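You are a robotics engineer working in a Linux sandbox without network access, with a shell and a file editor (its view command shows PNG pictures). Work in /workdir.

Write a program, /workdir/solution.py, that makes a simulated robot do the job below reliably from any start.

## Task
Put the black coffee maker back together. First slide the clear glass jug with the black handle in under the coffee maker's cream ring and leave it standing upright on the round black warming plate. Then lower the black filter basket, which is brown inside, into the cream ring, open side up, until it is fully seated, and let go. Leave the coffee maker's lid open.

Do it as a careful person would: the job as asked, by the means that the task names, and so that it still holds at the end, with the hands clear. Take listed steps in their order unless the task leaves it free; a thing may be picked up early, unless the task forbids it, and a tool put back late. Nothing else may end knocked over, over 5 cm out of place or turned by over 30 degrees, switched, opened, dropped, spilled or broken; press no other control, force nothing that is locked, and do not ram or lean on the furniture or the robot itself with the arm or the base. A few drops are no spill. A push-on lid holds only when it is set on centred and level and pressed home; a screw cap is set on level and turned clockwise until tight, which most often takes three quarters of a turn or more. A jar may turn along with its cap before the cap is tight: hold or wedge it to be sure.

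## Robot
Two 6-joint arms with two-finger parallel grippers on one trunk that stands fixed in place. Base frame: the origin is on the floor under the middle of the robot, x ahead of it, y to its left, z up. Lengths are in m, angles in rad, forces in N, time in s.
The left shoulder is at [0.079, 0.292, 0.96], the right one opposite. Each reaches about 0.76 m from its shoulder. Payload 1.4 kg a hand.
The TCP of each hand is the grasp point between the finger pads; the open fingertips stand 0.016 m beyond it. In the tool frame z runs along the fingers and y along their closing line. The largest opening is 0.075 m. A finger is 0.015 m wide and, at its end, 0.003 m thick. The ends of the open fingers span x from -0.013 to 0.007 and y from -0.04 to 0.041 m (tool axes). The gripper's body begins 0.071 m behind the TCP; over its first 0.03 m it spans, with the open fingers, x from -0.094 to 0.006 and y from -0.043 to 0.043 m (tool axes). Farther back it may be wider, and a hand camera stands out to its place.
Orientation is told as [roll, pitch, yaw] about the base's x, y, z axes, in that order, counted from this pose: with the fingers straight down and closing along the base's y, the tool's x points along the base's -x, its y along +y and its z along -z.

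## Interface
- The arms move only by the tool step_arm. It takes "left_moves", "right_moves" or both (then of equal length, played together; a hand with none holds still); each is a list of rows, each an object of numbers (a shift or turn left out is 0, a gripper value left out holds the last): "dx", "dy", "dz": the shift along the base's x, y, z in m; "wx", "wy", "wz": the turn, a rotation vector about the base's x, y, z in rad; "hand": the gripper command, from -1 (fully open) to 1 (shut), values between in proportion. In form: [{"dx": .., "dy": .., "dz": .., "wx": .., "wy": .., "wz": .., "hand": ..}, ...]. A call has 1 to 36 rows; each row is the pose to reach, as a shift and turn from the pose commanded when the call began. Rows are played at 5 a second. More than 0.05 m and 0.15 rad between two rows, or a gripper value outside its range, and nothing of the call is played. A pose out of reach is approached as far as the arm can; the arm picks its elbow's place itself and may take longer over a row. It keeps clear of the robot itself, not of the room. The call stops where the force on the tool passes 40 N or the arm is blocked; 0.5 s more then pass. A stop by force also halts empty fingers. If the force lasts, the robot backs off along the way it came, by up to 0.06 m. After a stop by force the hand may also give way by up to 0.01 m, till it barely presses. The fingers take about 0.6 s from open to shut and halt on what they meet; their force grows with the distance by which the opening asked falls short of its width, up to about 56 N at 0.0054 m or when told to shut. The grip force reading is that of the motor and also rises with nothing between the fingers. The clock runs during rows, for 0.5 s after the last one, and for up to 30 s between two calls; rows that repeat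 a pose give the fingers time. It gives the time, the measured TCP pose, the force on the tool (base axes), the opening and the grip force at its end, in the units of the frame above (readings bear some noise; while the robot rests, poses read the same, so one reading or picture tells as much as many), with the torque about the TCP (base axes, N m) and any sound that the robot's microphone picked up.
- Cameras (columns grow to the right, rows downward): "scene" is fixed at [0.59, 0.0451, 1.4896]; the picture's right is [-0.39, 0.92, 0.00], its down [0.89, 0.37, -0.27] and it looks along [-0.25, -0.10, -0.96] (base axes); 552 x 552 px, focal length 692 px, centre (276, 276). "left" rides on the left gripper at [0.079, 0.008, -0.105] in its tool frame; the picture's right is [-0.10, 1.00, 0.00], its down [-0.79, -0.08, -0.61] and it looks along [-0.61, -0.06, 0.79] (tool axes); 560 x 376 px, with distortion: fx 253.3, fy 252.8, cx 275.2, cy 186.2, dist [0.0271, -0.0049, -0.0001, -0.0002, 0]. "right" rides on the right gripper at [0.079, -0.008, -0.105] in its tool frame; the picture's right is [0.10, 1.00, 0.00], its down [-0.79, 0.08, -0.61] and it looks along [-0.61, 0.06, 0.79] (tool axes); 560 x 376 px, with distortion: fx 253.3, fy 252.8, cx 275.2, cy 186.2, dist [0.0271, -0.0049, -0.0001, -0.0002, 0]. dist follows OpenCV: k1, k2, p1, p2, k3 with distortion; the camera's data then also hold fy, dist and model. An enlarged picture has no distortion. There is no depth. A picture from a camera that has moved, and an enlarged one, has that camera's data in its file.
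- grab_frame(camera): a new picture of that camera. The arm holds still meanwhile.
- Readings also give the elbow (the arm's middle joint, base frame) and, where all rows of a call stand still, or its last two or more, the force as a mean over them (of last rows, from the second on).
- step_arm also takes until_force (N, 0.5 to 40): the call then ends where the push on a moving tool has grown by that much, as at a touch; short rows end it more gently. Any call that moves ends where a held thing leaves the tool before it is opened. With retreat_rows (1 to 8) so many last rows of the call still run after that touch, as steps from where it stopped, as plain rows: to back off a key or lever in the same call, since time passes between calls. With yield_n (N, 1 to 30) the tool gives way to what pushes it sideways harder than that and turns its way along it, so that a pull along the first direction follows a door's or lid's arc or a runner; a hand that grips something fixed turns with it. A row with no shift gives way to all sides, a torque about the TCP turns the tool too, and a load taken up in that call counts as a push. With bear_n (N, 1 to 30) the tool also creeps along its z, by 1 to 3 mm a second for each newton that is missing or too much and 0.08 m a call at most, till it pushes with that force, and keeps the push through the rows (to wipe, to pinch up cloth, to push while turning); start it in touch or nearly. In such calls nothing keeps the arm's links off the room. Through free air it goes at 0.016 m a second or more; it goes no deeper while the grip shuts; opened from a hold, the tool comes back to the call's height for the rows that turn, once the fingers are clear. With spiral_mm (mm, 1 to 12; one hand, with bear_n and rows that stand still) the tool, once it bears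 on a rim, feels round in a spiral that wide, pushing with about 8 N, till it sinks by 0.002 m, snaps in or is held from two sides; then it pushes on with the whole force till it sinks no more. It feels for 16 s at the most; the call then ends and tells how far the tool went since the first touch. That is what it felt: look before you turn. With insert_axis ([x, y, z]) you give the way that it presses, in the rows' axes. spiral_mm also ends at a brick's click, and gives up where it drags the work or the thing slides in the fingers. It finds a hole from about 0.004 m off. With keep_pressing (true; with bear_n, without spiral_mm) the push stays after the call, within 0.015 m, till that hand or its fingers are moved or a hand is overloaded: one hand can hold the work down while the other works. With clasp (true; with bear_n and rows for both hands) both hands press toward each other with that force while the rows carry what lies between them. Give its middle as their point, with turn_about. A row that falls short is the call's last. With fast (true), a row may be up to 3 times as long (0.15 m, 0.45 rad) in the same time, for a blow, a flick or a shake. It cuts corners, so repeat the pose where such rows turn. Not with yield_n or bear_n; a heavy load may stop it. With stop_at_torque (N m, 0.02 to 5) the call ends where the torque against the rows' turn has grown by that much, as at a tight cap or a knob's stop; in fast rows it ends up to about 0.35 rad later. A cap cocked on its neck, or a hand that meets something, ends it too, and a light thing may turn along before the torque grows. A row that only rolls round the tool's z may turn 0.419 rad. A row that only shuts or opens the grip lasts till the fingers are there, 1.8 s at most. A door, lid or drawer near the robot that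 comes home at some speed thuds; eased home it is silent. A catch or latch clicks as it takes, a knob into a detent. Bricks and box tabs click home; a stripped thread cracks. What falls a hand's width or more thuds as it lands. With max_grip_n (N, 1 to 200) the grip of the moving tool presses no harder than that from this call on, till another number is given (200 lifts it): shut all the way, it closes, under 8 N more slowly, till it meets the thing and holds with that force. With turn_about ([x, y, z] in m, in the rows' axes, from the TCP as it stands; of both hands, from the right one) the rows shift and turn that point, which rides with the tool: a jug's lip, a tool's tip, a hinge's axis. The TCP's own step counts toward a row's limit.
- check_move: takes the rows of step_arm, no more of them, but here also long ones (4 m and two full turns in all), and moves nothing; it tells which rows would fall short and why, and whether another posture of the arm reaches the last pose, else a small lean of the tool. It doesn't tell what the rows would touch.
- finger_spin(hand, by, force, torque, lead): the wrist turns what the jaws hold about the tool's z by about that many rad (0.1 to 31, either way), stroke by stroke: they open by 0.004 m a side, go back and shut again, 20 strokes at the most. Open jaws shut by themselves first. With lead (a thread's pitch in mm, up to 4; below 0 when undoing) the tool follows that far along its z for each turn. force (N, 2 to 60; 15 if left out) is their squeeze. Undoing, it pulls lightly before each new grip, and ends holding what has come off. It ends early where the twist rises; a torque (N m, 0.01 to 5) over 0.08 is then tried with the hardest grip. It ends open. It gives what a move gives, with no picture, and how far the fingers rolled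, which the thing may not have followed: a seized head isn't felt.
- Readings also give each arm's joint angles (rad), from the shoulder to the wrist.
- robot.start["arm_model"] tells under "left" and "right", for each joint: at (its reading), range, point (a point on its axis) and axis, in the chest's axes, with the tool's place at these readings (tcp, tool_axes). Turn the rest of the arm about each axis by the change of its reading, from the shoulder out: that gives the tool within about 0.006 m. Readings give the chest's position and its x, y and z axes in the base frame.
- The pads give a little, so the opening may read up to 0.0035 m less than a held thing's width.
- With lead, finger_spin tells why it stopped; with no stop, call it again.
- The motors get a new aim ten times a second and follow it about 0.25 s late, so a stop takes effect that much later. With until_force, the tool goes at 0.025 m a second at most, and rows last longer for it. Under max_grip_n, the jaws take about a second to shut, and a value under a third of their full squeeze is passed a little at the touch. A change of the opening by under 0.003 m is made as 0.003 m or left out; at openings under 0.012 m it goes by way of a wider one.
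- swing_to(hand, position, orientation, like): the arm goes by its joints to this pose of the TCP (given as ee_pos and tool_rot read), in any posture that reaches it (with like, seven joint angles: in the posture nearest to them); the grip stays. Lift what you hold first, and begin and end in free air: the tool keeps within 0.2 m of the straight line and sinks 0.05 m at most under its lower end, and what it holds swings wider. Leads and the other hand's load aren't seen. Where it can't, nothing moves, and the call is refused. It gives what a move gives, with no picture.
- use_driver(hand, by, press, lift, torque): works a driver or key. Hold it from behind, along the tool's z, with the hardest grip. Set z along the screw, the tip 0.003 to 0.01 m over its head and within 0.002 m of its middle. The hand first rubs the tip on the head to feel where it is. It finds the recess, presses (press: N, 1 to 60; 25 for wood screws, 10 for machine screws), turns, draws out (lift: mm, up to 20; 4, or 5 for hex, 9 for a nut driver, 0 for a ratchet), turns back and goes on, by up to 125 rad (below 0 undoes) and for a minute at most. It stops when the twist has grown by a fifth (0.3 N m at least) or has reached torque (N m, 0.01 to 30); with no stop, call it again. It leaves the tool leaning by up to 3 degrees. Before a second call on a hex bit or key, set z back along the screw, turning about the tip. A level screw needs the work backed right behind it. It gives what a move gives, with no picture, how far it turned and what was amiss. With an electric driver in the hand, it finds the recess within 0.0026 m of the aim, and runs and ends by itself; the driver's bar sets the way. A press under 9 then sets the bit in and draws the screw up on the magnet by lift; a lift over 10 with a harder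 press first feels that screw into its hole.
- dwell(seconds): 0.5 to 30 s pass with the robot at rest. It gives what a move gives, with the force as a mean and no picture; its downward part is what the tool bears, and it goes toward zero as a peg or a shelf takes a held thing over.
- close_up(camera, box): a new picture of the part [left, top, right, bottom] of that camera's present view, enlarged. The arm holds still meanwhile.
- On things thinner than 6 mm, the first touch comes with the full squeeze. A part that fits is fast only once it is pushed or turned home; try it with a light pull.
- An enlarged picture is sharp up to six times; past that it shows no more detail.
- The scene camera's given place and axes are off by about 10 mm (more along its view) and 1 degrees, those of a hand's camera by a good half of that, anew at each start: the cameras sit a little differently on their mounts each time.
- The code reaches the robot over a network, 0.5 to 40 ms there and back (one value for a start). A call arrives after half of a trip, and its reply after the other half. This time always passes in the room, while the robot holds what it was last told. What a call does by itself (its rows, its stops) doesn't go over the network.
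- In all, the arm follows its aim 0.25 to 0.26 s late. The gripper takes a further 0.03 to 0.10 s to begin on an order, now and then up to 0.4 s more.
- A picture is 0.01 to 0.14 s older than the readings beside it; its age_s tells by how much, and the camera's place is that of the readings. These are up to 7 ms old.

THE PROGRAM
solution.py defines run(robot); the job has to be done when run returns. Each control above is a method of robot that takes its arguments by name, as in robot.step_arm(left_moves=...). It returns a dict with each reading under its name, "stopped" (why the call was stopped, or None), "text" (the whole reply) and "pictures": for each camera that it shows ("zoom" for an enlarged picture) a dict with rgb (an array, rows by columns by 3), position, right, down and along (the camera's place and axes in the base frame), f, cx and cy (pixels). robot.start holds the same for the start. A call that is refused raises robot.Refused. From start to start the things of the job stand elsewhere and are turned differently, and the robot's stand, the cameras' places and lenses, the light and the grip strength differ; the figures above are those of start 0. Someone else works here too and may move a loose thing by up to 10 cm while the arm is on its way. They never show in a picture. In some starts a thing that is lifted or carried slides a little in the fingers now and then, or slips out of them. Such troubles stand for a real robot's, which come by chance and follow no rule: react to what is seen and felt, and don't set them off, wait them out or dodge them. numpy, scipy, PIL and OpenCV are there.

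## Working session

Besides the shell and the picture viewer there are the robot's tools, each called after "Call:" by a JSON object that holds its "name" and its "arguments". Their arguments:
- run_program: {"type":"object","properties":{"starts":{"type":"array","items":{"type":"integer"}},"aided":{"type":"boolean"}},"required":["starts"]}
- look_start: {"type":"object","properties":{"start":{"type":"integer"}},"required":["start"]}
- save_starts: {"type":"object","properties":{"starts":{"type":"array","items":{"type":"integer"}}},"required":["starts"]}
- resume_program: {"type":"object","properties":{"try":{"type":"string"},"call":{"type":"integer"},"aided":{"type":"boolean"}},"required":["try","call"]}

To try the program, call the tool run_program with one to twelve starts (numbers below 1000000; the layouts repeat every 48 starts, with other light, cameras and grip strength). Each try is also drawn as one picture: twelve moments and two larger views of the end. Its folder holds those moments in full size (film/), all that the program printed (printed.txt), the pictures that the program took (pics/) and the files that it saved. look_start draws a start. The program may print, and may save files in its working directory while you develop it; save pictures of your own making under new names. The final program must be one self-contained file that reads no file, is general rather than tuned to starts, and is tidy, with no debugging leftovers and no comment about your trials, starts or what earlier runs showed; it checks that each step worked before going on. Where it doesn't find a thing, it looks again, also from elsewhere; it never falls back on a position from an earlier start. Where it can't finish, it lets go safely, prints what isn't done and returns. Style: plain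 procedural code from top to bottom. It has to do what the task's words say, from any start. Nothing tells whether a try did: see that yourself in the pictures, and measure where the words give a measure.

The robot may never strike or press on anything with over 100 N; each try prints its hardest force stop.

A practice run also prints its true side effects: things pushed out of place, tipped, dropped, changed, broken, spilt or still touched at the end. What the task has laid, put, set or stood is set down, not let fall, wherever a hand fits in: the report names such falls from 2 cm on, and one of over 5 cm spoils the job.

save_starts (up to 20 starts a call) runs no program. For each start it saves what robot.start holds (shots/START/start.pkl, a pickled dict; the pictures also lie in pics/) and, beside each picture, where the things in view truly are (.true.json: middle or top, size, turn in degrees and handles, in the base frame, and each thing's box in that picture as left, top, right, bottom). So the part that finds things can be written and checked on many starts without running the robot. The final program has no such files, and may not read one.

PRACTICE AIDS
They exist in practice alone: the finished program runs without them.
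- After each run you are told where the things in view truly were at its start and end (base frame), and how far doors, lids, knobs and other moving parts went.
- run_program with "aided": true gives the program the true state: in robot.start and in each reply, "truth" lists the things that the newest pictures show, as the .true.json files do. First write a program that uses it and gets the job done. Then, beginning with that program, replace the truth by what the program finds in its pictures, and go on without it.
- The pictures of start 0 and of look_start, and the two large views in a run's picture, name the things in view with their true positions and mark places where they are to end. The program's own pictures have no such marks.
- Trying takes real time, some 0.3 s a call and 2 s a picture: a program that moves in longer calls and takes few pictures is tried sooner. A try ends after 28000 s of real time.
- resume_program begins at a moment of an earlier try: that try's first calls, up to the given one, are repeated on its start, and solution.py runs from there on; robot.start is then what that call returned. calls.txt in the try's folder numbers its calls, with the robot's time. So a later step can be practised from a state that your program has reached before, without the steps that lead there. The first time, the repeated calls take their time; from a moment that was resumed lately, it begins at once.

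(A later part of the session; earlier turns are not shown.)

```bash
cd /workdir && cat runs/011_start0/log.txt
```

```text
L0 c0 l F- b0.81/126/7 j0.73/158/52 M[ 9 -9]-4 J[-12 0 0]-3 t0/0 B[-4 -5 0]-4 t0/0
L1 c0 r F0.80/458/-5 b0.88/155/16 j0.77/145/3 M[ 9 -8]-3 J[-9 1 0]-3 t0/0 B[-2 -4 0]-3 t0/0
  m r8 [1 1 2] 0.4 F [-2  0  1] w 0.075
L2 c2 r F0.77/296/26 b0.80/110/7 j0.79/62/0 M[ 7 -7]-2 J[-4 -1 0]-2 t0/0 B[ 0 -4 -1]-3 t0/0
  m l10 [0 0 1] 0.4 F [0 0 2] w 0.075
L3 c4 l F0.79/343/33 b0.90/181/10 j0.71/70/0 M[ 6 -8]-2 J[-3 -4 0]-1 t0/0 B[ 0 -6 -1]-2 t0/0
PLAN jug 3.5 right #7 az0 p52 [ 0.451 -0.187] 120
  m l21 [-2  0 -2] 0.4 F [ 0 -1  2] w 0.075
L4 c6 l F0.88/216/54 b0.94/206/6 j0.82/197/52 M[ 4 -8]-1 J[ 0 -9 0]-1 t0/0 B[ 1 -7 -1]-1 t0/0
  m r10 [-3  0 -3] 0.5 F [ 3  1 -3] w 0.044
L5 c8 r F0.76/290/44 b0.87/84/0 j0.76/111/2 M[ 4 -7]-1 J[ 0 -5 0]0 t0/0 B[ 2 -5 -1]-1 t0/0
  m r8 [-1 -1  1] 0.1 F [ 0 -2  2] w 0.044
L6 c10 r F0.75/237/71 b- j0.80/129/30 M[ 4 -7]-1 J[ 2 -3 0]-1 t0/0 B[ 2 -5 0]-1 t0/0
  m r2 [ 0  1 -1] 0.2 F [-1 -2  4] w 0.044
  m r7 [1 0 0] 0.1 F [0 0 2] w 0.044
L7 c13 r F0.70/171/2 b- j0.76/68/23 M[ 5 -7]-1 J[ 2 -1 1]0 t0/0 B[ 3 -5 0]-1 t0/0
  m r2 [ 0  1 -2] 0.2 F [-1  1 -2] w 0.044
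  m r10 [3 2 1] 1.0 F [ 1  0 -6] w 0.0146
L8 c17 l F0.90/237/55 b0.94/202/6 j0.83/180/22 M[ 5 -7]-1 Jh[ 2 -6 0]-0 t1/1 B[ 2 -5 0]0 t0/0
L9 c18 r F0.71/178/8 b- j0.83/94/24 M[ 5 -7]-1 Jh[ 2 -4 1]-1 t1/1 B[ 2 -5 0]0 t0/0
  m r19 [2 2 2] 1.0 F [ 0 -1 -6] w 0.0146
  m r18 [-2 -2  2] 0.4 F [-1 -3  0] w 0.0146
L10 c21 l F0.89/238/55 b0.94/206/6 j0.89/148/30 M[ 5 -7]-1 Jh[ 0 -8 1]-2 t1/1 B[ 2 -5 -1]0 t0/0
L11 c22 r F0.78/41/0 b0.93/119/0 j0.83/100/36 M[ 5 -6]-1 Jh[ 0 -7 1]-2 t1/1 B[ 2 -6 0]0 t0/0
  m r2 [-1  0 -1] 0.3 F [-2 -2  0] w 0.0146
  m r4 [ 1  1 -1] 0.3 F [-1  0  0] w 0.0146
  m r3 [ 2 -1  2] 0.8 F [-2 -2  2] w 0.0146
  m r5 [ 1 -1  1] 0.8 F [0 1 4] w 0.0146
  m r7 [-5 -4 -5] 1.1 F [ 4  2 -3] w 0.0436
  m r2 [ 1  2 -1] 0.4 F [ 0 -1 -3] w 0.0436
L12 c30 r F0.79/41/0 b0.89/111/0 j0.87/158/33 M[ 5 -6]-1 J[ 3 -7 0]-0 t0/0 B[ 2 -6 0]-1 t0/0
L13 c31 l F0.91/253/62 b0.91/190/6 j0.79/151/38 M[ 5 -6]-1 J[ 3 -8 0]1 t0/0 B[ 2 -5 0]-1 t0/0
PLAN jug 0.6 left #4 az0 p30 home
  m r24 [2 3 4] 0.8 F [-4 -2  1] w 0.0746
  m r24 [-5 -2 -5] 1.3 F [-3 -1  0] w 0.0746
L14 c34 r F0.82/412/24 b0.95/99/16 j- M[ 5 -6]-1 J[ 4 -7 0]1 t0/0 B[ 2 -4 0]-1 t0/0
  m l10 [ 2 -1 -1] 0.3 F [0 2 4] w 0.044
L15 c36 l F0.67/24/0 b0.94/156/0 j0.79/158/30 M[ 5 -6]-1 J[ 6 -12 0]1 t0/0 B[ 4 -6 1]-1 t0/0
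Setback: the jug is not where it was
  m r14 [1 2 0] 0.3 F [ 3  0 -3] w 0.0746
L16 c38 r F0.78/375/130 b0.86/82/0 j0.82/161/52 M[ 5 -6]-1 J[ 1 -5 1]-0 t0/0 B[ 1 -6 0]0 t0/0
  m l18 [ 1 -1 -2] 0.2 F [ 0  0 -2] w 0.075
L17 c40 l F0.80/344/55 b0.89/177/10 j0.80/113/37 M[ 5 -5]-1 J[ 1 -4 1]-0 t0/0 B[ 2 -4 0]-1 t0/0
PLAN jug 0.6 left #5 az0 p30 home
  m r14 [3 0 5] 0.6 F [-3  0  0] w 0.0746
L18 c42 r F0.82/415/48 b0.96/108/14 j- M[ 5 -5]-1 J[ 1 -4 1]-0 t0/0 B[ 2 -3 0]-1 t0/0
  m l14 [2 0 3] 0.3 F [0 2 2] w 0.044
L19 c44 l F0.82/114/10 b0.92/198/0 j0.82/169/26 M[ 5 -5]-1 J[ 3 -8 1]-0 t0/0 B[ 3 -5 1]-1 t0/0
  m l7 [1 0 0] 0.3 F [0 1 3] w 0.044
L20 c46 l F0.62/30/0 b0.85/69/0 j0.78/105/28 M[ 5 -5]-1 J[ 2 -9 1]-1 t0/0 B[ 3 -5 1]-1 t0/0
  m l6 [ 2 -2  2] 0.6 F [-1  2  3] w 0.044
L21 c48 l F0.68/39/0 b0.83/37/0 j0.88/122/28 M[ 5 -5]-1 J[ 2 -9 2]-1 t0/0 B[ 2 -6 1]-1 t0/0
  m l2 [1 0 0] 0.3 F [1 1 0] w 0.044
  m l10 [ 2 -2  0] 0.9 F [ 2 -1 -6] w 0.0144
L22 c52 r F0.81/394/38 b0.92/97/12 j- M[ 5 -5]-1 Jh[ 4 -9 3]-1 t1/1 B[ 3 -3 1]0 t0/0
L23 c53 l F0.64/27/0 b0.97/102/0 j0.82/103/27 M[ 5 -5]-1 Jh[ 4 -9 2]-0 t1/1 B[ 2 -4 1]0 t0/0
  m l20 [-1  2 -1] 0.6 F [ 1  1 -6] w 0.0144
  m l19 [-1 -2  2] 0.6 F [-1  0  0] w 0.0144
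L24 c56 r F0.81/394/41 b0.87/87/15 j0.81/188/21 M[ 6 -6]-1 Jh[ 4 2 -2]-0 t1/2 B[ 3 -3 1]0 t0/0
L25 c57 l F0.84/277/54 b0.83/70/5 j0.86/126/35 M[ 4 -6]-0 Jh[ 4 -3 1]-1 t1/2 B[ 3 -4 0]0 t0/0
  m l2 [2 0 1] 0.5 F [-1 -1  0] w 0.0144
  m l7 [1 1 0] 0.2 F [ 0  0 -1] w 0.0144
L26 c60 l F0.80/194/49 b0.86/50/2 j0.87/124/35 M[ 4 -6]0 Jh[ 5 -3 1]0 t1/1 B[ 4 -3 0]-1 t0/0
  m l7 [1 2 1] 0.4 F [-1 -1  1] w 0.0144
L27 c62 l F0.73/132/37 b0.67/17/0 j0.89/129/36 M[ 4 -5]0 Jh[ 5 -4 0]0 t1/2 B[ 4 -3 0]-1 t0/0
  m l7 [ 1  1 -1] 0.4 F [-2  0  0] w 0.0144
L28 c64 r F0.81/352/31 b0.90/92/16 j0.84/106/29 M[ 4 -5]0 Jh[ 3 -2 0]0 t1/2 B[ 2 -2 0]1 t0/0
L29 c65 l F0.71/103/37 b0.88/25/0 j0.84/116/29 M[ 4 -5]-0 Jh[ 7 -2 1]1 t2/2 B[ 2 -3 0]0 t0/0
  m l2 [ 0  2 -1] 0.8 F [-1  2  0] w 0.0144
  m l2 [ 1 -1  0] 0.3 F [-1  2  0] w 0.0144
  m l4 [ 3 -1  2] 0.6 F [-3  1  5] w 0.0144
  m l5 [ 1 -2  1] 0.4 F [1 0 4] w 0.0144
  m l6 [-8  3 -7] 1.6 F [ 0  1 -3] w 0.0444
  m l3 [-2  1 -2] 0.4 F [ 0  0 -2] w 0.0444
L30 c73 l F0.64/74/28 b0.75/29/6 j0.90/130/32 M[ 4 -5]-0 J[ 6 -3 1]-0 t0/0 B[ 0 -4 0]-0 t0/0
L31 c74 r F0.83/364/45 b0.88/87/15 j0.78/106/51 M[ 3 -5]-1 J[ 4 -3 2]-1 t1/0 B[ 2 -3 0]0 t0/0
PLAN basket 0.4 left #4 az60 p62 home
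  m r7 [-2 -2 -5] 0.6 F [-2  0  0] w 0.0746
L32 c76 r F0.84/233/50 b- j0.81/93/37 M[ 3 -5]-1 J[ 4 -3 1]-1 t1/0 B[ 2 -3 0]0 t0/0
  m l27 [ 1 -2  4] 0.6 F [-3  3  3] w 0.0444
L33 c78 l F0.75/109/10 b0.89/169/8 j- M[ 3 -5]-1 J[ 4 -3 1]-1 t1/0 B[ 2 -4 1]-0 t0/0
  m l6 [1 1 0] 0.1 F [-6  5  3] w 0.0444
L34 c80 l F0.85/106/0 b0.90/147/0 j- M[ 3 -5]-1 J[ 4 -3 1]-1 t1/0 B[ 2 -6 0]-0 t0/0
  m l2 [1 0 0] 0.2 F [-1  2  1] w 0.0444
  m l7 [-1  0  0] 0.2 F [-5  4  4] w 0.0444
L35 c83 l F0.76/64/0 b0.92/168/10 j- M[ 3 -5]-1 J[ 4 -3 1]-1 t1/0 B[ 2 -6 0]-0 t0/0
  m l2 [ 0  1 -2] 0.4 F [-3  3  2] w 0.0444
  m l7 [-4  3 -8] 0.7 F [ 4 -4 -4] w 0.0048
L36 c87 r F0.86/236/48 b- j0.80/67/5 M[ 3 -6]-1 J[ 5 -3 1]0 t1/0 Bh[ 2 -3 0]5 t1/2
L37 c88 l F0.82/90/0 b0.87/150/-7 j- M[ 3 -6]-1 J[ 5 -3 1]0 t1/0 Bh[ 2 -5 1]5 t2/2
  m l3 [-1 -2  1] 0.1 F [ 3 -3 -4] w 0.0048
  m l25 [ 4 -2  8] 0.8 F [-4  0  1] w 0.0048
L38 c91 r F0.85/237/45 b0.79/121/3 j0.82/92/36 M[ 4 -6]-1 J[ 4 -1 -1]-0 t1/0 Bh[ 4 -1 0]5 t2/1
L39 c92 l F0.76/146/23 b0.82/114/-7 j- M[ 3 -6]-1 J[ 4 -1 -1]-0 t1/0 Bh[ 4 -5 0]5 t1/1
  m l3 [2 0 2] 0.3 F [-2  0  2] w 0.0048
  m l2 [-2 -1 -3] 0.5 F [-3  1  1] w 0.0048
  m l2 [1 1 0] 0.2 F [ 4 -2 -3] w 0.0048
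  m l7 [-1 -1  0] 0.4 F [ 3  0 -1] w 0.0048
L40 c97 r F0.79/148/39 b0.87/122/-3 j0.80/92/34 M[ 3 -6]-1 J[ 3 0 -2]0 t1/0 Bh[ 3 -6 0]5 t1/1
L41 c98 l F0.74/190/48 b0.79/103/-6 j- M[ 3 -6]-1 J[ 3 -1 -2]0 t1/0 Bh[ 4 -6 1]5 t0/0
  m l4 [2 1 0] 0.3 F [-4  1  1] w 0.0048
  m l2 [ 1  0 -1] 0.5 F [0 0 0] w 0.0048
  m l3 [4 1 3] 0.6 F [-1  0  2] w 0.0048
  m l3 [3 0 2] 0.6 F [-3  1  3] w 0.0048
  m l7 [-6  3 -9] 1.5 F [ 4 -1 -2] w 0.0438
  m l3 [-2  1 -1] 0.3 F [ 4 -1 -2] w 0.0438
L42 c106 l F0.75/175/55 b0.82/93/0 j- M[ 3 -6]-1 J[ 3 -1 -2]0 t1/0 B[ 3 -5 0]5 t1/0
L43 c107 r F0.73/96/46 b0.94/192/4 j0.83/94/37 M[ 3 -6]-1 J[ 3 0 -2]1 t2/0 B[ 5 -4 0]1 t1/0
```

View /workdir/runs/011_start0/film.png

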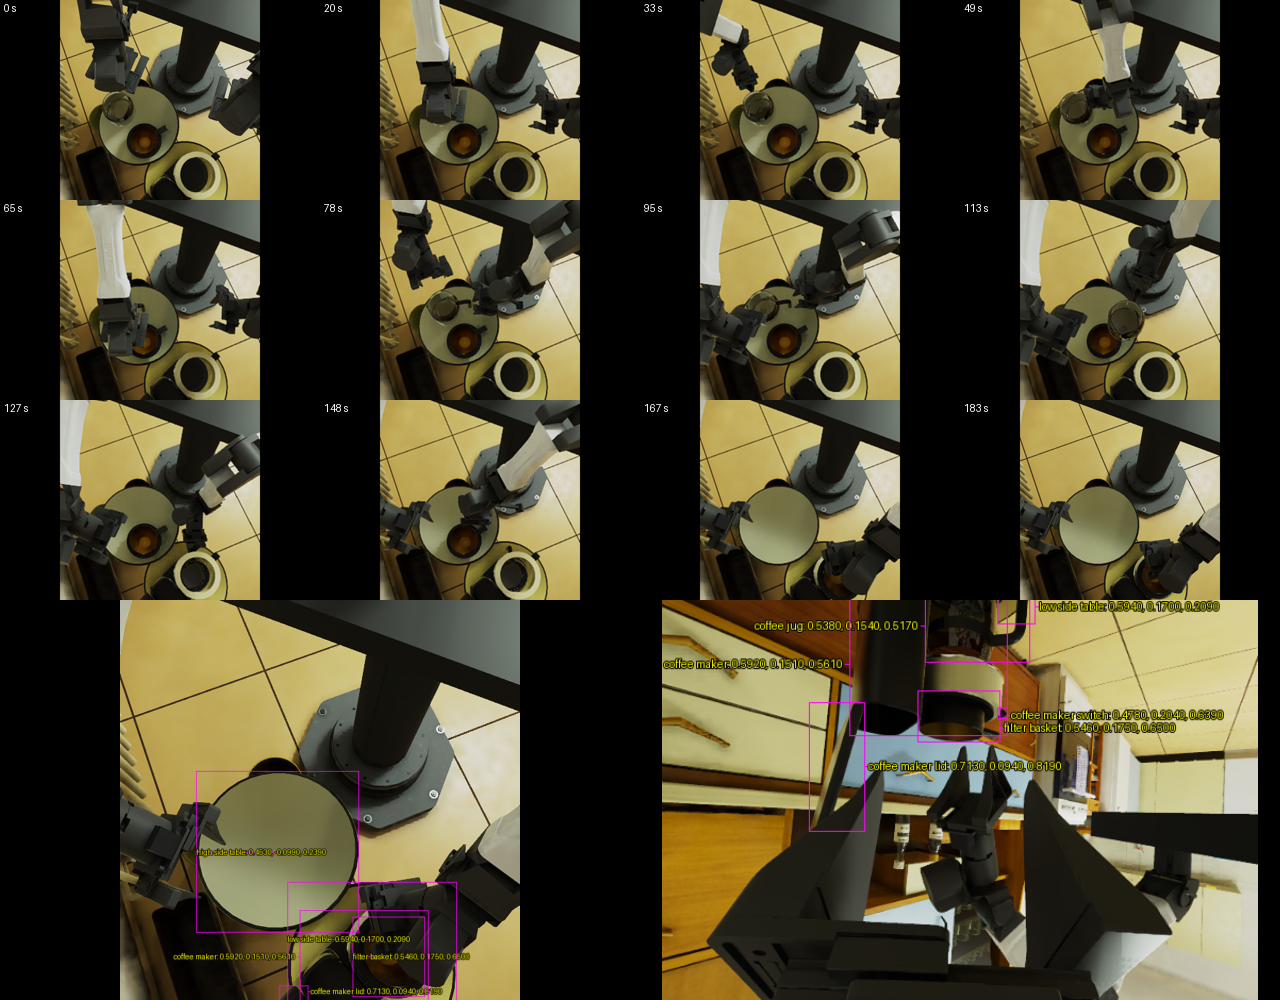

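Call:
{"name": "run_program", "arguments": {"starts": [1,2,3,4,5,6,7,8,9,10,11,12], "aided": true}}

```text
start 1: the program ran to its end; ended at 219 s after 127 calls; force stops 0; side effects: none; picture: runs/012_start1/film.png
truly, at the start (base frame, m): coffee jug middle [0.421, -0.201, 0.547], turned -135.0 degrees; warming plate top [0.556, 0.168, 0.449], turned -115.0 degrees; filter basket middle [0.476, -0.014, 0.526], turned 140.0 degrees; basket holder top [0.556, 0.168, 0.603], turned -115.0 degrees; coffee maker switch middle [0.478, 0.204, 0.639], turned to 0.0 degrees (shut 0.0, open 50.0); radiator valve middle [0.584, -0.357, 0.668], turned to 0.0 degrees (shut 0.0, open 250.0); coffee maker lid middle [0.713, 0.094, 0.819], turned to 100.0 degrees (shut 0.0, open 100.0)
truly, at the end (base frame, m): coffee jug middle [0.548, 0.193, 0.517], turned 115.0 degrees; filter basket middle [0.547, 0.173, 0.65], turned 155.0 degrees; coffee maker switch middle [0.478, 0.204, 0.639], turned to 0.0 degrees (shut 0.0, open 50.0); coffee maker lid middle [0.713, 0.094, 0.819], turned to 100.0 degrees (shut 0.0, open 100.0); coffee maker middle [0.592, 0.151, 0.561], turned -115.0 degrees; radiator valve middle [0.584, -0.357, 0.668], turned to 0.0 degrees (shut 0.0, open 250.0); low side table middle [0.594, 0.17, 0.209], turned -135.0 degrees; high side table middle [0.453, -0.099, 0.239], turned -135.0 degrees
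truly, parts that move: coffee maker switch turns from 0 (shut) to 50 (open) degrees: 0 at the start, 0 to 0 on the way, 0 at the end; radiator valve turns from 0 (shut) to 250 (open) degrees: 0 at the start, 0 to 0 on the way, 0 at the end; coffee maker lid turns from 0 (shut) to 100 (open) degrees: 100 at the start, 100 to 100 on the way, 100 at the end
Setback: stopped in row 6 (right hand): the held thing left the tool; the commanded pose is now the measured one
Done.
real 456 cpu 54

start 2: the program ran to its end; ended at 207 s after 117 calls; force stops 0; side effects: none; picture: runs/012_start2/film.png
truly, at the start (base frame, m): coffee jug middle [0.457, -0.165, 0.547], turned -135.0 degrees; warming plate top [0.591, 0.203, 0.449], turned -115.0 degrees; filter basket middle [0.416, -0.004, 0.526], turned -138.0 degrees; basket holder top [0.591, 0.203, 0.603], turned -115.0 degrees; coffee maker switch middle [0.514, 0.239, 0.639], turned to 0.0 degrees (shut 0.0, open 50.0); radiator valve middle [0.619, -0.322, 0.668], turned to 0.0 degrees (shut 0.0, open 250.0); coffee maker lid middle [0.748, 0.13, 0.819], turned to 100.0 degrees (shut 0.0, open 100.0); high side table middle [0.488, -0.064, 0.239], turned -135.0 degrees
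truly, at the end (base frame, m): coffee jug middle [0.573, 0.193, 0.517], turned -160.0 degrees; filter basket middle [0.578, 0.209, 0.65], turned 155.0 degrees; coffee maker switch middle [0.514, 0.239, 0.639], turned to 0.0 degrees (shut 0.0, open 50.0); coffee maker lid middle [0.748, 0.13, 0.819], turned to 100.0 degrees (shut 0.0, open 100.0); coffee maker middle [0.628, 0.186, 0.561], turned -115.0 degrees; low side table middle [0.629, 0.205, 0.209], turned -135.0 degrees; radiator valve middle [0.619, -0.322, 0.668], turned to 0.0 degrees (shut 0.0, open 250.0); seasoning bottle middle [0.711, 0.626, 0.925], turned -45.0 degrees
truly, parts that move: coffee maker switch turns from 0 (shut) to 50 (open) degrees: 0 at the start, 0 to 0 on the way, 0 at the end; radiator valve turns from 0 (shut) to 250 (open) degrees: 0 at the start, 0 to 0 on the way, 0 at the end; coffee maker lid turns from 0 (shut) to 100 (open) degrees: 100 at the start, 100 to 100 on the way, 100 at the end
Setback: the left arm fell 0.060 m short
Setback: the basket is not where it was
Done.
real 440 cpu 55

start 3: the program ran to its end; ended at 240 s after 116 calls; force stops 0; side effects: none; picture: runs/012_start3/film.png
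truly, at the start (base frame, m): coffee jug middle [0.518, -0.184, 0.547], turned 42.0 degrees; warming plate top [0.591, 0.203, 0.449], turned -115.0 degrees; filter basket middle [0.416, -0.006, 0.526], turned 132.0 degrees; basket holder top [0.591, 0.203, 0.603], turned -115.0 degrees; coffee maker switch middle [0.514, 0.239, 0.639], turned to 0.0 degrees (shut 0.0, open 50.0); radiator valve middle [0.619, -0.322, 0.668], turned to 0.0 degrees (shut 0.0, open 250.0); coffee maker lid middle [0.748, 0.13, 0.819], turned to 100.0 degrees (shut 0.0, open 100.0); coffee maker middle [0.628, 0.186, 0.561], turned -115.0 degrees
truly, at the end (base frame, m): coffee jug middle [0.573, 0.19, 0.517], turned -160.0 degrees; filter basket middle [0.582, 0.21, 0.65], turned 149.0 degrees; coffee maker switch middle [0.514, 0.239, 0.639], turned to 0.0 degrees (shut 0.0, open 50.0); coffee maker lid middle [0.748, 0.13, 0.819], turned to 100.0 degrees (shut 0.0, open 100.0); coffee maker middle [0.628, 0.186, 0.561], turned -115.0 degrees; radiator valve middle [0.619, -0.322, 0.668], turned to 0.0 degrees (shut 0.0, open 250.0); low side table middle [0.629, 0.205, 0.209], turned -135.0 degrees; high side table middle [0.488, -0.064, 0.239], turned -135.0 degrees
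truly, parts that move: coffee maker switch turns from 0 (shut) to 50 (open) degrees: 0 at the start, 0 to 0 on the way, 0 at the end; radiator valve turns from 0 (shut) to 250 (open) degrees: 0 at the start, 0 to 0 on the way, 0 at the end; coffee maker lid turns from 0 (shut) to 100 (open) degrees: 100 at the start, 100 to 100 on the way, 100 at the end
Setback: the left arm fell 0.223 m short
Setback: the left arm fell 0.081 m short
Setback: no clear way for the jug
Done.
real 566 cpu 81

start 4: the program ran to its end; ended at 256 s after 116 calls; force stops 0; side effects: none; picture: runs/012_start4/film.png
truly, at the start (base frame, m): coffee jug middle [0.54, -0.155, 0.547], turned 41.0 degrees; warming plate top [0.556, 0.168, 0.449], turned -115.0 degrees; filter basket middle [0.421, -0.046, 0.526], turned 47.0 degrees; basket holder top [0.556, 0.168, 0.603], turned -115.0 degrees; coffee maker switch middle [0.478, 0.204, 0.639], turned to 0.0 degrees (shut 0.0, open 50.0); coffee maker lid middle [0.713, 0.094, 0.819], turned to 100.0 degrees (shut 0.0, open 100.0); radiator valve middle [0.584, -0.357, 0.668], turned to 0.0 degrees (shut 0.0, open 250.0); coffee maker middle [0.592, 0.151, 0.561], turned -115.0 degrees
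truly, at the end (base frame, m): coffee jug middle [0.54, 0.155, 0.517], turned -150.0 degrees; filter basket middle [0.546, 0.175, 0.65], turned 151.0 degrees; coffee maker switch middle [0.478, 0.204, 0.639], turned to 0.0 degrees (shut 0.0, open 50.0); coffee maker lid middle [0.713, 0.094, 0.819], turned to 100.0 degrees (shut 0.0, open 100.0); coffee maker middle [0.592, 0.151, 0.561], turned -115.0 degrees; radiator valve middle [0.584, -0.357, 0.668], turned to 0.0 degrees (shut 0.0, open 250.0); low side table middle [0.594, 0.17, 0.209], turned -135.0 degrees; high side table middle [0.453, -0.099, 0.239], turned -135.0 degrees
truly, parts that move: coffee maker switch turns from 0 (shut) to 50 (open) degrees: 0 at the start, 0 to 0 on the way, 0 at the end; coffee maker lid turns from 0 (shut) to 100 (open) degrees: 100 at the start, 100 to 100 on the way, 100 at the end; radiator valve turns from 0 (shut) to 250 (open) degrees: 0 at the start, 0 to 0 on the way, 0 at the end
Setback: no clear way for the jug
Setback: no clear way for the jug
Done.
real 581 cpu 99

start 5: the program ran to its end; ended at 218 s after 124 calls; force stops 0; side effects: none; picture: runs/012_start5/film.png
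truly, at the start (base frame, m): coffee jug middle [0.397, -0.196, 0.547], turned -47.0 degrees; warming plate top [0.556, 0.168, 0.449], turned -115.0 degrees; filter basket middle [0.481, -0.024, 0.526], turned 133.0 degrees; basket holder top [0.556, 0.168, 0.603], turned -115.0 degrees; coffee maker switch middle [0.478, 0.204, 0.639], turned to 0.0 degrees (shut 0.0, open 50.0); radiator valve middle [0.584, -0.357, 0.668], turned to 0.0 degrees (shut 0.0, open 250.0); coffee maker lid middle [0.713, 0.094, 0.819], turned to 100.0 degrees (shut 0.0, open 100.0)
truly, at the end (base frame, m): coffee jug middle [0.536, 0.154, 0.517], turned -156.0 degrees; filter basket middle [0.545, 0.173, 0.65], turned 148.0 degrees; coffee maker switch middle [0.478, 0.204, 0.639], turned to 0.0 degrees (shut 0.0, open 50.0); coffee maker lid middle [0.713, 0.094, 0.819], turned to 100.0 degrees (shut 0.0, open 100.0); coffee maker middle [0.592, 0.151, 0.561], turned -115.0 degrees; radiator valve middle [0.584, -0.357, 0.668], turned to 0.0 degrees (shut 0.0, open 250.0); low side table middle [0.594, 0.17, 0.209], turned -135.0 degrees; high side table middle [0.453, -0.099, 0.239], turned -135.0 degrees
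truly, parts that move: coffee maker switch turns from 0 (shut) to 50 (open) degrees: 0 at the start, 0 to 0 on the way, 0 at the end; radiator valve turns from 0 (shut) to 250 (open) degrees: 0 at the start, 0 to 0 on the way, 0 at the end; coffee maker lid turns from 0 (shut) to 100 (open) degrees: 100 at the start, 100 to 100 on the way, 100 at the end
Setback: stopped in row 3 (left hand): the held thing left the tool; the commanded pose is now the measured one
Done.
real 526 cpu 51

start 6: the program ran to its end; ended at 225 s after 132 calls; force stops 0; side effects: none; picture: runs/012_start6/film.png
truly, at the start (base frame, m): coffee jug middle [0.514, -0.266, 0.547], turned -119.0 degrees; warming plate top [0.556, 0.097, 0.449], turned -115.0 degrees; filter basket middle [0.4, -0.103, 0.526], turned -131.0 degrees; basket holder top [0.556, 0.097, 0.603], turned -115.0 degrees; coffee maker switch middle [0.478, 0.133, 0.639], turned to 0.0 degrees (shut 0.0, open 50.0); radiator valve middle [0.584, -0.428, 0.668], turned to 0.0 degrees (shut 0.0, open 250.0); coffee maker lid middle [0.713, 0.024, 0.819], turned to 100.0 degrees (shut 0.0, open 100.0); high side table middle [0.453, -0.17, 0.239], turned -135.0 degrees; coffee maker middle [0.592, 0.08, 0.561], turned -115.0 degrees
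truly, at the end (base frame, m): coffee jug middle [0.535, 0.084, 0.517], turned -161.0 degrees; filter basket middle [0.543, 0.1, 0.65], turned 160.0 degrees; basket holder top [0.556, 0.097, 0.603], turned -115.0 degrees; coffee maker switch middle [0.478, 0.133, 0.639], turned to 0.1 degrees (shut 0.0, open 50.0); coffee maker middle [0.592, 0.08, 0.561], turned -115.0 degrees; low side table middle [0.594, 0.099, 0.209], turned -135.0 degrees; high side table middle [0.453, -0.17, 0.239], turned -135.0 degrees; coffee maker lid middle [0.713, 0.024, 0.819], turned to 100.0 degrees (shut 0.0, open 100.0); coffee maker cord middle [0.89, -0.095, 0.397]
truly, parts that move: coffee maker switch turns from 0 (shut) to 50 (open) degrees: 0 at the start, 0 to 0.1 on the way, 0.1 at the end; radiator valve turns from 0 (shut) to 250 (open) degrees: 0 at the start, 0 to 0 on the way, 0 at the end; coffee maker lid turns from 0 (shut) to 100 (open) degrees: 100 at the start, 100 to 100 on the way, 100 at the end
Setback: the jug is not where it was
Done.
real 456 cpu 55

start 7: the program ran to its end; ended at 173 s after 98 calls; force stops 0; side effects: none; picture: runs/012_start7/film.png
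truly, at the start (base frame, m): coffee jug middle [0.522, -0.175, 0.547], turned 41.0 degrees; warming plate top [0.556, 0.168, 0.449], turned -115.0 degrees; filter basket middle [0.416, -0.021, 0.526], turned 138.0 degrees; basket holder top [0.556, 0.168, 0.603], turned -115.0 degrees; coffee maker switch middle [0.478, 0.204, 0.639], turned to 0.0 degrees (shut 0.0, open 50.0); radiator valve middle [0.584, -0.357, 0.668], turned to 0.0 degrees (shut 0.0, open 250.0); coffee maker lid middle [0.713, 0.094, 0.819], turned to 100.0 degrees (shut 0.0, open 100.0); high side table middle [0.453, -0.099, 0.239], turned -135.0 degrees
truly, at the end (base frame, m): coffee jug middle [0.538, 0.154, 0.517], turned -155.0 degrees; filter basket middle [0.546, 0.174, 0.65], turned 154.0 degrees; basket holder top [0.556, 0.168, 0.603], turned -115.0 degrees; coffee maker switch middle [0.478, 0.204, 0.639], turned to 0.0 degrees (shut 0.0, open 50.0); coffee maker lid middle [0.713, 0.094, 0.819], turned to 100.0 degrees (shut 0.0, open 100.0); coffee maker middle [0.592, 0.151, 0.561], turned -115.0 degrees; radiator valve middle [0.584, -0.357, 0.668], turned to 0.0 degrees (shut 0.0, open 250.0); low side table middle [0.594, 0.17, 0.209], turned -135.0 degrees; high side table middle [0.453, -0.099, 0.239], turned -135.0 degrees
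truly, parts that move: coffee maker switch turns from 0 (shut) to 50 (open) degrees: 0 at the start, 0 to 0 on the way, 0 at the end; radiator valve turns from 0 (shut) to 250 (open) degrees: 0 at the start, 0 to 0 on the way, 0 at the end; coffee maker lid turns from 0 (shut) to 100 (open) degrees: 100 at the start, 100 to 100 on the way, 100 at the end
Done.
real 360 cpu 41

start 8: the program ran to its end; ended at 232 s after 132 calls; force stops 0; side effects: none; picture: runs/012_start8/film.png
truly, at the start (base frame, m): coffee jug middle [0.484, -0.195, 0.547], turned 45.0 degrees; warming plate top [0.556, 0.168, 0.449], turned -115.0 degrees; filter basket middle [0.455, -0.025, 0.526], turned -135.0 degrees; basket holder top [0.556, 0.168, 0.603], turned -115.0 degrees; coffee maker switch middle [0.478, 0.204, 0.639], turned to 0.0 degrees (shut 0.0, open 50.0); radiator valve middle [0.584, -0.357, 0.668], turned to 0.0 degrees (shut 0.0, open 250.0); coffee maker lid middle [0.713, 0.094, 0.819], turned to 100.0 degrees (shut 0.0, open 100.0); high side table middle [0.453, -0.099, 0.239], turned -135.0 degrees
truly, at the end (base frame, m): coffee jug middle [0.536, 0.155, 0.517], turned -156.0 degrees; filter basket middle [0.545, 0.173, 0.65], turned 157.0 degrees; coffee maker switch middle [0.478, 0.204, 0.639], turned to 0.0 degrees (shut 0.0, open 50.0); coffee maker lid middle [0.713, 0.094, 0.819], turned to 100.0 degrees (shut 0.0, open 100.0); coffee maker middle [0.592, 0.151, 0.561], turned -115.0 degrees; radiator valve middle [0.584, -0.357, 0.668], turned to 0.0 degrees (shut 0.0, open 250.0); low side table middle [0.594, 0.17, 0.209], turned -135.0 degrees; seasoning bottle middle [0.675, 0.59, 0.925], turned -45.0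 degrees; high side table middle [0.453, -0.099, 0.239], turned -135.0 degrees
truly, parts that move: coffee maker switch turns from 0 (shut) to 50 (open) degrees: 0 at the start, 0 to 0 on the way, 0 at the end; radiator valve turns from 0 (shut) to 250 (open) degrees: 0 at the start, 0 to 0 on the way, 0 at the end; coffee maker lid turns from 0 (shut) to 100 (open) degrees: 100 at the start, 100 to 100 on the way, 100 at the end
Setback: the jug is not where it was
Setback: stopped in row 10 (left hand): the held thing left the tool; the commanded pose is now the measured one
Done.
real 579 cpu 61

start 9: the program ran to its end; ended at 61 s after 29 calls; force stops 0; side effects: coffee jug is still touched; picture: runs/012_start9/film.png
truly, at the start (base frame, m): coffee jug middle [0.476, -0.221, 0.547], turned 56.0 degrees; warming plate top [0.556, 0.168, 0.449], turned -115.0 degrees; filter basket middle [0.399, -0.062, 0.526], turned 52.0 degrees; basket holder top [0.556, 0.168, 0.603], turned -115.0 degrees; coffee maker switch middle [0.478, 0.204, 0.639], turned to 0.0 degrees (shut 0.0, open 50.0); radiator valve middle [0.584, -0.357, 0.668], turned to 0.0 degrees (shut 0.0, open 250.0); coffee maker lid middle [0.713, 0.094, 0.819], turned to 100.0 degrees (shut 0.0, open 100.0)
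truly, at the end (base frame, m): coffee jug middle [0.461, -0.209, 0.551], turned 77.0 degrees; warming plate top [0.556, 0.168, 0.449], turned -115.0 degrees; filter basket middle [0.399, -0.062, 0.526], turned 52.0 degrees; coffee maker switch middle [0.478, 0.204, 0.639], turned to 0.0 degrees (shut 0.0, open 50.0); high side table middle [0.453, -0.099, 0.239], turned -135.0 degrees; coffee maker middle [0.592, 0.151, 0.561], turned -115.0 degrees; coffee maker lid middle [0.713, 0.094, 0.819], turned to 100.0 degrees (shut 0.0, open 100.0); low side table middle [0.594, 0.17, 0.209], turned -135.0 degrees
truly, parts that move: coffee maker switch turns from 0 (shut) to 50 (open) degrees: 0 at the start, 0 to 0 on the way, 0 at the end; radiator valve turns from 0 (shut) to 250 (open) degrees: 0 at the start, 0 to 0 on the way, 0 at the end; coffee maker lid turns from 0 (shut) to 100 (open) degrees: 100 at the start, 100 to 100 on the way, 100 at the end
Setback: the jug is not seen in the fingers
Cannot find the jug
Not done: jug, basket
real 155 cpu 26

start 10: the program ran to its end; ended at 218 s after 118 calls; force stops 0; side effects: none; picture: runs/012_start10/film.png
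truly, at the start (base frame, m): coffee jug middle [0.543, -0.167, 0.547], turned 30.0 degrees; warming plate top [0.556, 0.168, 0.449], turned -115.0 degrees; filter basket middle [0.455, -0.025, 0.526], turned -135.0 degrees; basket holder top [0.556, 0.168, 0.603], turned -115.0 degrees; floor cloth middle [0.305, -0.672, 0.695], its own corners [[0.4, -0.492, 0.656], [0.125, -0.768, 0.658], [0.222, -0.865, 0.706], [0.497, -0.588, 0.706]], 84% lying open; coffee maker switch middle [0.478, 0.204, 0.639], turned to 0.0 degrees (shut 0.0, open 50.0); radiator valve middle [0.584, -0.357, 0.668], turned to 0.0 degrees (shut 0.0, open 250.0); coffee maker lid middle [0.713, 0.094, 0.819], turned to 100.0 degrees (shut 0.0, open 100.0)
truly, at the end (base frame, m): coffee jug middle [0.543, 0.187, 0.517], turned 120.0 degrees; filter basket middle [0.544, 0.173, 0.65], turned 159.0 degrees; basket holder top [0.556, 0.168, 0.603], turned -115.0 degrees; coffee maker switch middle [0.478, 0.204, 0.639], turned to 0.0 degrees (shut 0.0, open 50.0); coffee maker lid middle [0.713, 0.094, 0.819], turned to 100.0 degrees (shut 0.0, open 100.0); coffee maker middle [0.592, 0.151, 0.561], turned -115.0 degrees; radiator valve middle [0.584, -0.357, 0.668], turned to 0.0 degrees (shut 0.0, open 250.0); low side table middle [0.594, 0.17, 0.209], turned -135.0 degrees; high side table middle [0.453, -0.099, 0.239], turned -135.0 degrees; seasoning bottle middle [0.675, 0.59, 0.925], turned -45.0 degrees
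truly, parts that move: coffee maker switch turns from 0 (shut) to 50 (open) degrees: 0 at the start, 0 to 0 on the way, 0 at the end; radiator valve turns from 0 (shut) to 250 (open) degrees: 0 at the start, 0 to 0 on the way, 0 at the end; coffee maker lid turns from 0 (shut) to 100 (open) degrees: 100 at the start, 100 to 100 on the way, 100 at the end
Setback: stopped in row 23 (right hand): the arm was blocked; the commanded pose is now the measured one
Done.
real 457 cpu 57

start 11: the program ran to its end; ended at 201 s after 113 calls; force stops 0; side effects: none; picture: runs/012_start11/film.png
truly, at the start (base frame, m): coffee jug middle [0.603, -0.176, 0.547], turned -48.0 degrees; warming plate top [0.627, 0.168, 0.449], turned -115.0 degrees; filter basket middle [0.526, -0.025, 0.526], turned -135.0 degrees; basket holder top [0.627, 0.168, 0.603], turned -115.0 degrees; floor cloth middle [0.376, -0.672, 0.695], its own corners [[0.471, -0.492, 0.656], [0.195, -0.768, 0.658], [0.293, -0.865, 0.706], [0.568, -0.588, 0.706]], 84% lying open; coffee maker switch middle [0.549, 0.204, 0.639], turned to 0.0 degrees (shut 0.0, open 50.0); jar candle middle [0.403, -0.771, 0.857], turned -135.0 degrees; radiator valve middle [0.654, -0.357, 0.668], turned to 0.0 degrees (shut 0.0, open 250.0); coffee maker lid middle [0.784, 0.094, 0.819], turned to 100.0 degrees (shut 0.0, open 100.0)
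truly, at the end (base frame, m): coffee jug middle [0.605, 0.161, 0.517], turned -164.0 degrees; filter basket middle [0.612, 0.165, 0.65], turned -171.0 degrees; basket holder top [0.627, 0.168, 0.603], turned -115.0 degrees; coffee maker switch middle [0.549, 0.204, 0.639], turned to 0.0 degrees (shut 0.0, open 50.0); coffee maker lid middle [0.784, 0.094, 0.819], turned to 100.0 degrees (shut 0.0, open 100.0); coffee maker middle [0.663, 0.151, 0.561], turned -115.0 degrees; radiator valve middle [0.654, -0.357, 0.668], turned to 0.0 degrees (shut 0.0, open 250.0); low side table middle [0.665, 0.17, 0.209], turned -135.0 degrees; seasoning bottle middle [0.746, 0.59, 0.925], turned -45.0 degrees
truly, parts that move: coffee maker switch turns from 0 (shut) to 50 (open) degrees: 0 at the start, 0 to 0 on the way, 0 at the end; radiator valve turns from 0 (shut) to 250 (open) degrees: 0 at the start, 0 to 0 on the way, 0 at the end; coffee maker lid turns from 0 (shut) to 100 (open) degrees: 100 at the start, 100 to 100 on the way, 100 at the end
Done.
real 463 cpu 53

start 12: the program ran to its end; ended at 169 s after 101 calls; force stops 0; side effects: none; picture: runs/012_start12/film.png
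truly, at the start (base frame, m): coffee jug middle [0.552, -0.146, 0.547], turned 35.0 degrees; warming plate top [0.556, 0.168, 0.449], turned -115.0 degrees; filter basket middle [0.405, -0.041, 0.526], turned 133.0 degrees; basket holder top [0.556, 0.168, 0.603], turned -115.0 degrees; coffee maker switch middle [0.478, 0.204, 0.639], turned to 0.0 degrees (shut 0.0, open 50.0); coffee maker lid middle [0.713, 0.094, 0.819], turned to 100.0 degrees (shut 0.0, open 100.0); radiator valve middle [0.584, -0.357, 0.668], turned to 0.0 degrees (shut 0.0, open 250.0); coffee maker middle [0.592, 0.151, 0.561], turned -115.0 degrees
truly, at the end (base frame, m): coffee jug middle [0.538, 0.157, 0.517], turned -155.0 degrees; filter basket middle [0.546, 0.174, 0.65], turned 145.0 degrees; coffee maker switch middle [0.478, 0.204, 0.639], turned to 0.0 degrees (shut 0.0, open 50.0); coffee maker lid middle [0.713, 0.094, 0.819], turned to 100.0 degrees (shut 0.0, open 100.0); coffee maker middle [0.592, 0.151, 0.561], turned -115.0 degrees; low side table middle [0.594, 0.17, 0.209], turned -135.0 degrees; high side table middle [0.453, -0.099, 0.239], turned -135.0 degrees
truly, parts that move: coffee maker switch turns from 0 (shut) to 50 (open) degrees: 0 at the start, 0 to 0 on the way, 0 at the end; coffee maker lid turns from 0 (shut) to 100 (open) degrees: 100 at the start, 100 to 100 on the way, 100 at the end; radiator valve turns from 0 (shut) to 250 (open) degrees: 0 at the start, 0 to 0 on the way, 0 at the end
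Done.
real 399 cpu 40
```

```bash
cd /workdir; for n in 1 5 8; do echo == $n; grep -B7 -A9 "STOPPED" runs/012_start$n/log.txt | cut -c1-150; done; echo == 9; tail -n 28 runs/012_start9/log.txt
```

```text
== 1
L7 c12 r F0.67/141/3 b- j0.82/87/23 M[-4 0]-0 J[-2 2 1]0 t0/0 B[-3 0 0]-1 t0/0
  m r2 [-2  0 -2] 0.2 F [ 0  0 -4] w 0.044
  m r2 [2 0 1] 0.4 F [ 0  1 -3] w 0.044
  m r2 [-1  0  1] 0.3 F [1 0 1] w 0.044
  m r10 [3 1 2] 0.8 F [ 0  0 -7] w 0.0149
L8 c18 l F0.72/105/27 b0.86/128/5 j0.73/116/2 M[-4 0]-0 Jh[-4 0 -1]-0 t2/0 B[-4 1 0]1 t0/0
L9 c19 r F0.71/156/10 b0.57/12/2 j0.86/108/36 M[-4 0]-0 Jh[-3 0 1]0 t1/0 B[-3 1 0]1 t0/0
   STOPPED stopped in row 6 (right hand): the held thing left the tool; the commanded pose is now the measured one
Setback: stopped in row 6 (right hand): the held thing left the tool; the commanded pose is now the measured one
  m r7 [-2 -1 -1] 0.3 F [ 1  2 -3] w 0.0437
  m r12 [ 1 -1  1] 0.2 F [-6 -3  3] w 0.0747
L10 c24 r F0.80/342/60 b0.88/129/14 j0.87/90/0 M[-4 1]0 J[-5 3 0]-6 t0/0 B[-4 1 0]-0 t0/0
  m l24 [1 0 1] 0.5 F [ 3 -1 -2] w 0.075
L11 c26 l F0.76/368/124 b0.85/159/10 j0.57/21/0 M[-4 0]0 J[-5 3 0]-6 t0/0 B[-3 0 0]-0 t0/0
PLAN jug 3.7 right #8 az0 p64 [ 0.449 -0.182] 135
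  m l24 [1 1 2] 0.6 F [-4  0  1] w 0.075
L12 c28 l F0.73/93/15 b0.88/125/3 j0.64/80/28 M[-4 0]0 J[-3 -2 0]1 t0/0 B[-3 2 0]-1 t0/0
== 5
  m l2 [-1  1 -3] 0.4 F [-1  0 -2] w 0.0439
  m l8 [ 1 -5  7] 0.8 F [-1  1  4] w 0.0439
L17 c42 l F0.43/-14/0 b0.80/30/0 j0.81/104/28 M[ 0 20]3 J[ 9 12 1]2 t0/0 B[ 3 17 0]3 t0/0
  m l2 [ 0  0 -1] 0.2 F [-1  1  3] w 0.0439
  m l10 [ 0 -1  0] 0.8 F [ 1  0 -8] w 0.0146
L18 c46 r F0.73/123/17 b0.88/135/6 j- M[-1 20]2 Jh[10 11 3]2 t1/1 B[ 5 18 0]2 t0/0
L19 c47 l F0.59/16/0 b0.91/41/0 j0.68/59/1 M[-1 21]2 Jh[13 7 1]1 t3/1 B[ 3 19 0]2 t0/0
   STOPPED stopped in row 3 (left hand): the held thing left the tool; the commanded pose is now the measured one
Setback: stopped in row 3 (left hand): the held thing left the tool; the commanded pose is now the measured one
  m l7 [-1  1 -2] 0.1 F [ 1 -1 -4] w 0.0436
  m r19 [-1  1  1] 0.5 F [ 3 -1 -1] w 0.0751
L20 c52 r F0.79/377/132 b0.83/87/0 j0.85/172/51 M[ 0 20]2 J[13 15 0]2 t0/0 B[ 6 18 0]2 t0/0
  m l21 [ 0 -1  1] 0.1 F [-3  0  1] w 0.0745
L21 c54 l F0.82/400/55 b0.86/159/9 j0.75/86/24 M[ 0 21]2 J[13 14 0]2 t0/0 B[ 7 19 1]2 t0/0
PLAN jug 1.0 left #4 az0 p30 home
  m r15 [1 0 5] 0.4 F [-5  0  1] w 0.0751
L22 c56 r F0.76/325/67 b0.96/158/15 j1.00/51/16 M[ 0 20]2 J[11 14 0]2 t0/0 B[ 5 18 0]2 t0/0
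== 8
  m l6 [0 0 2] 0.4 F [0 3 4] w 0.0439
L23 c51 l F- b0.98/68/9 j0.81/98/12 M[-2 -3]-0 J[-3 -4 1]-0 t0/0 B[-5 -3 1]-1 t0/0
  m l8 [-1  1 -2] 0.3 F [1 1 3] w 0.0439
L24 c53 l F0.55/12/0 b0.85/37/10 j0.88/112/28 M[-2 -3]-0 J[-2 -4 2]-0 t0/0 B[-3 -3 1]-1 t0/0
  m l2 [ 0  4 -5] 0.9 F [ 1  0 -2] w 0.0439
  m l2 [-1  1 -3] 0.5 F [ 0 -1 -4] w 0.0439
  m l2 [1 0 0] 0.2 F [ 1 -1 -3] w 0.0439
   STOPPED stopped in row 10 (left hand): the held thing left the tool; the commanded pose is now the measured one
Setback: stopped in row 10 (left hand): the held thing left the tool; the commanded pose is now the measured one
  m l7 [ 1  1 -1] 0.5 F [ 1 -2 -3] w 0.0441
  m r21 [5 1 4] 0.9 F [3 0 0] w 0.0745
L25 c62 r F0.79/427/143 b0.84/90/11 j0.80/141/51 M[-2 -3]-1 J[-6 -2 1]-1 t0/0 B[-6 -3 0]0 t0/0
  m l17 [ 1 -1  1] 0.6 F [ 0  0 -1] w 0.0751
L26 c64 l F0.83/486/127 b0.86/162/13 j0.81/36/0 M[-2 -3]-1 J[-5 -3 1]-1 t0/0 B[-4 -1 0]-1 t0/0
PLAN jug 0.7 left #2 az0 p25 home
  m r14 [-2 -2 -1] 0.6 F [-10  -3   1] w 0.0745
L27 c66 r F0.82/399/57 b0.90/119/0 j- M[-2 -3]-1 J[-5 -3 0]-1 t0/0 B[-5 -1 1]-1 t0/0
== 9
  m l10 [0 1 0] 0.3 F [0 0 2] w 0.0751
L3 c4 l F0.81/409/46 b0.86/93/15 j0.86/106/54 M[-16 3]-2 J[-27 6 0]-2 t0/0 B[-22 8 0]-1 t0/0
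PLAN jug 5.1 right #16 az90 p60 [ 0.471 -0.176] 90
  m l17 [ 0 -1  0] 0.2 F [-1  1  4] w 0.0751
L4 c6 l F0.74/66/11 b0.90/165/16 j0.85/180/50 M[-17 2]-1 J[-23 3 0]-2 t0/0 B[-20 5 1]-1 t0/0
  m r6 [ 1 -1  0] 0.5 F [0 1 1] w 0.0441
L5 c8 r F0.85/371/57 b0.84/124/7 j0.93/128/42 M[-17 3]-1 J[-24 4 0]-1 t0/0 B[-21 5 1]-1 t0/0
  m r10 [-2  0 -1] 0.5 F [1 0 2] w 0.0441
L6 c10 r F0.60/73/-5 b0.92/180/1 j0.81/105/2 M[-17 3]-1 J[-22 6 0]-0 t0/0 B[-21 6 2]-2 t0/0
  m r7 [1 0 0] 0.4 F [-3  0  4] w 0.0441
L7 c12 r F0.78/97/15 b0.87/125/0 j0.73/76/0 M[-16 4]-1 J[-18 7 0]-1 t0/0 B[-17 6 2]-2 t0/0
  m r2 [1 0 0] 0.5 F [-1  0  1] w 0.0441
  m r10 [ 1 -1 -3] 0.5 F [ 2  0 -7] w 0.0035
L8 c16 l F0.68/54/3 b0.87/154/16 j0.45/-20/-44 M[-16 4]-1 Jh[-3 -5 24]-21 t0/2 B[-18 7 2]0 t0/0
L9 c17 r F0.69/77/-4 b0.87/167/3 j0.50/-0/0 M[-16 4]-1 Jh[-2 -6 24]-21 t1/2 B[-17 7 2]-0 t0/0
Setback: the jug is not seen in the fingers
L10 c18 r F0.74/87/7 b0.87/161/7 j0.53/9/0 M[-16 4]-1 Jh[-2 -6 23]-21 t1/2 B[-18 6 2]-0 t0/0
  m l16 [-4  1 -4] 0.6 F [ 0  0 -2] w 0.0751
L11 c20 l F0.78/391/51 b0.76/71/15 j0.29/-64/-25 M[-16 4]-0 Jh[-2 -7 23]-21 t1/2 B[-19 8 2]0 t0/0
L12 c21 r F0.69/77/0 b0.88/167/9 j0.53/13/0 M[-16 4]-0 Jh[-2 -7 23]-21 t1/2 B[-18 6 2]-0 t0/0
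  m l11 [ 1 -1  3] 0.5 F [-4  0  2] w 0.0751
L13 c23 l F0.80/420/64 b0.84/162/12 j0.51/2/5 M[-15 3]-1 Jh[-2 -8 23]-21 t1/2 B[-19 7 1]0 t0/0
L14 c24 r F0.71/85/-2 b0.87/163/5 j0.51/5/0 M[-13 -3]-2 Jh[-2 -8 23]-21 t1/2 B[-18 5 1]-0 t0/0
  m l20 [-1  2 -3] 0.3 F [ 2 -1 -2] w 0.0751
L15 c26 l F0.73/278/-14 b0.80/24/11 j- M[-13 1]-0 Jh[-1 -9 24]-21 t1/2 B[-17 6 1]-0 t0/0
L16 c27 r F0.72/86/-5 b0.88/172/5 j0.46/-16/0 M[-12 1]-0 Jh[-1 -8 24]-21 t1/2 B[-18 5 1]-0 t0/0
  m l19 [ 0  0 -2] 0.6 F [ 4 -1 -2] w 0.0751
L17 c29 l F0.78/424/57 b0.83/156/12 j0.56/23/8 M[-13 1]-1 Jh[-1 -9 24]-21 t1/3 B[-18 5 1]0 t0/0
```

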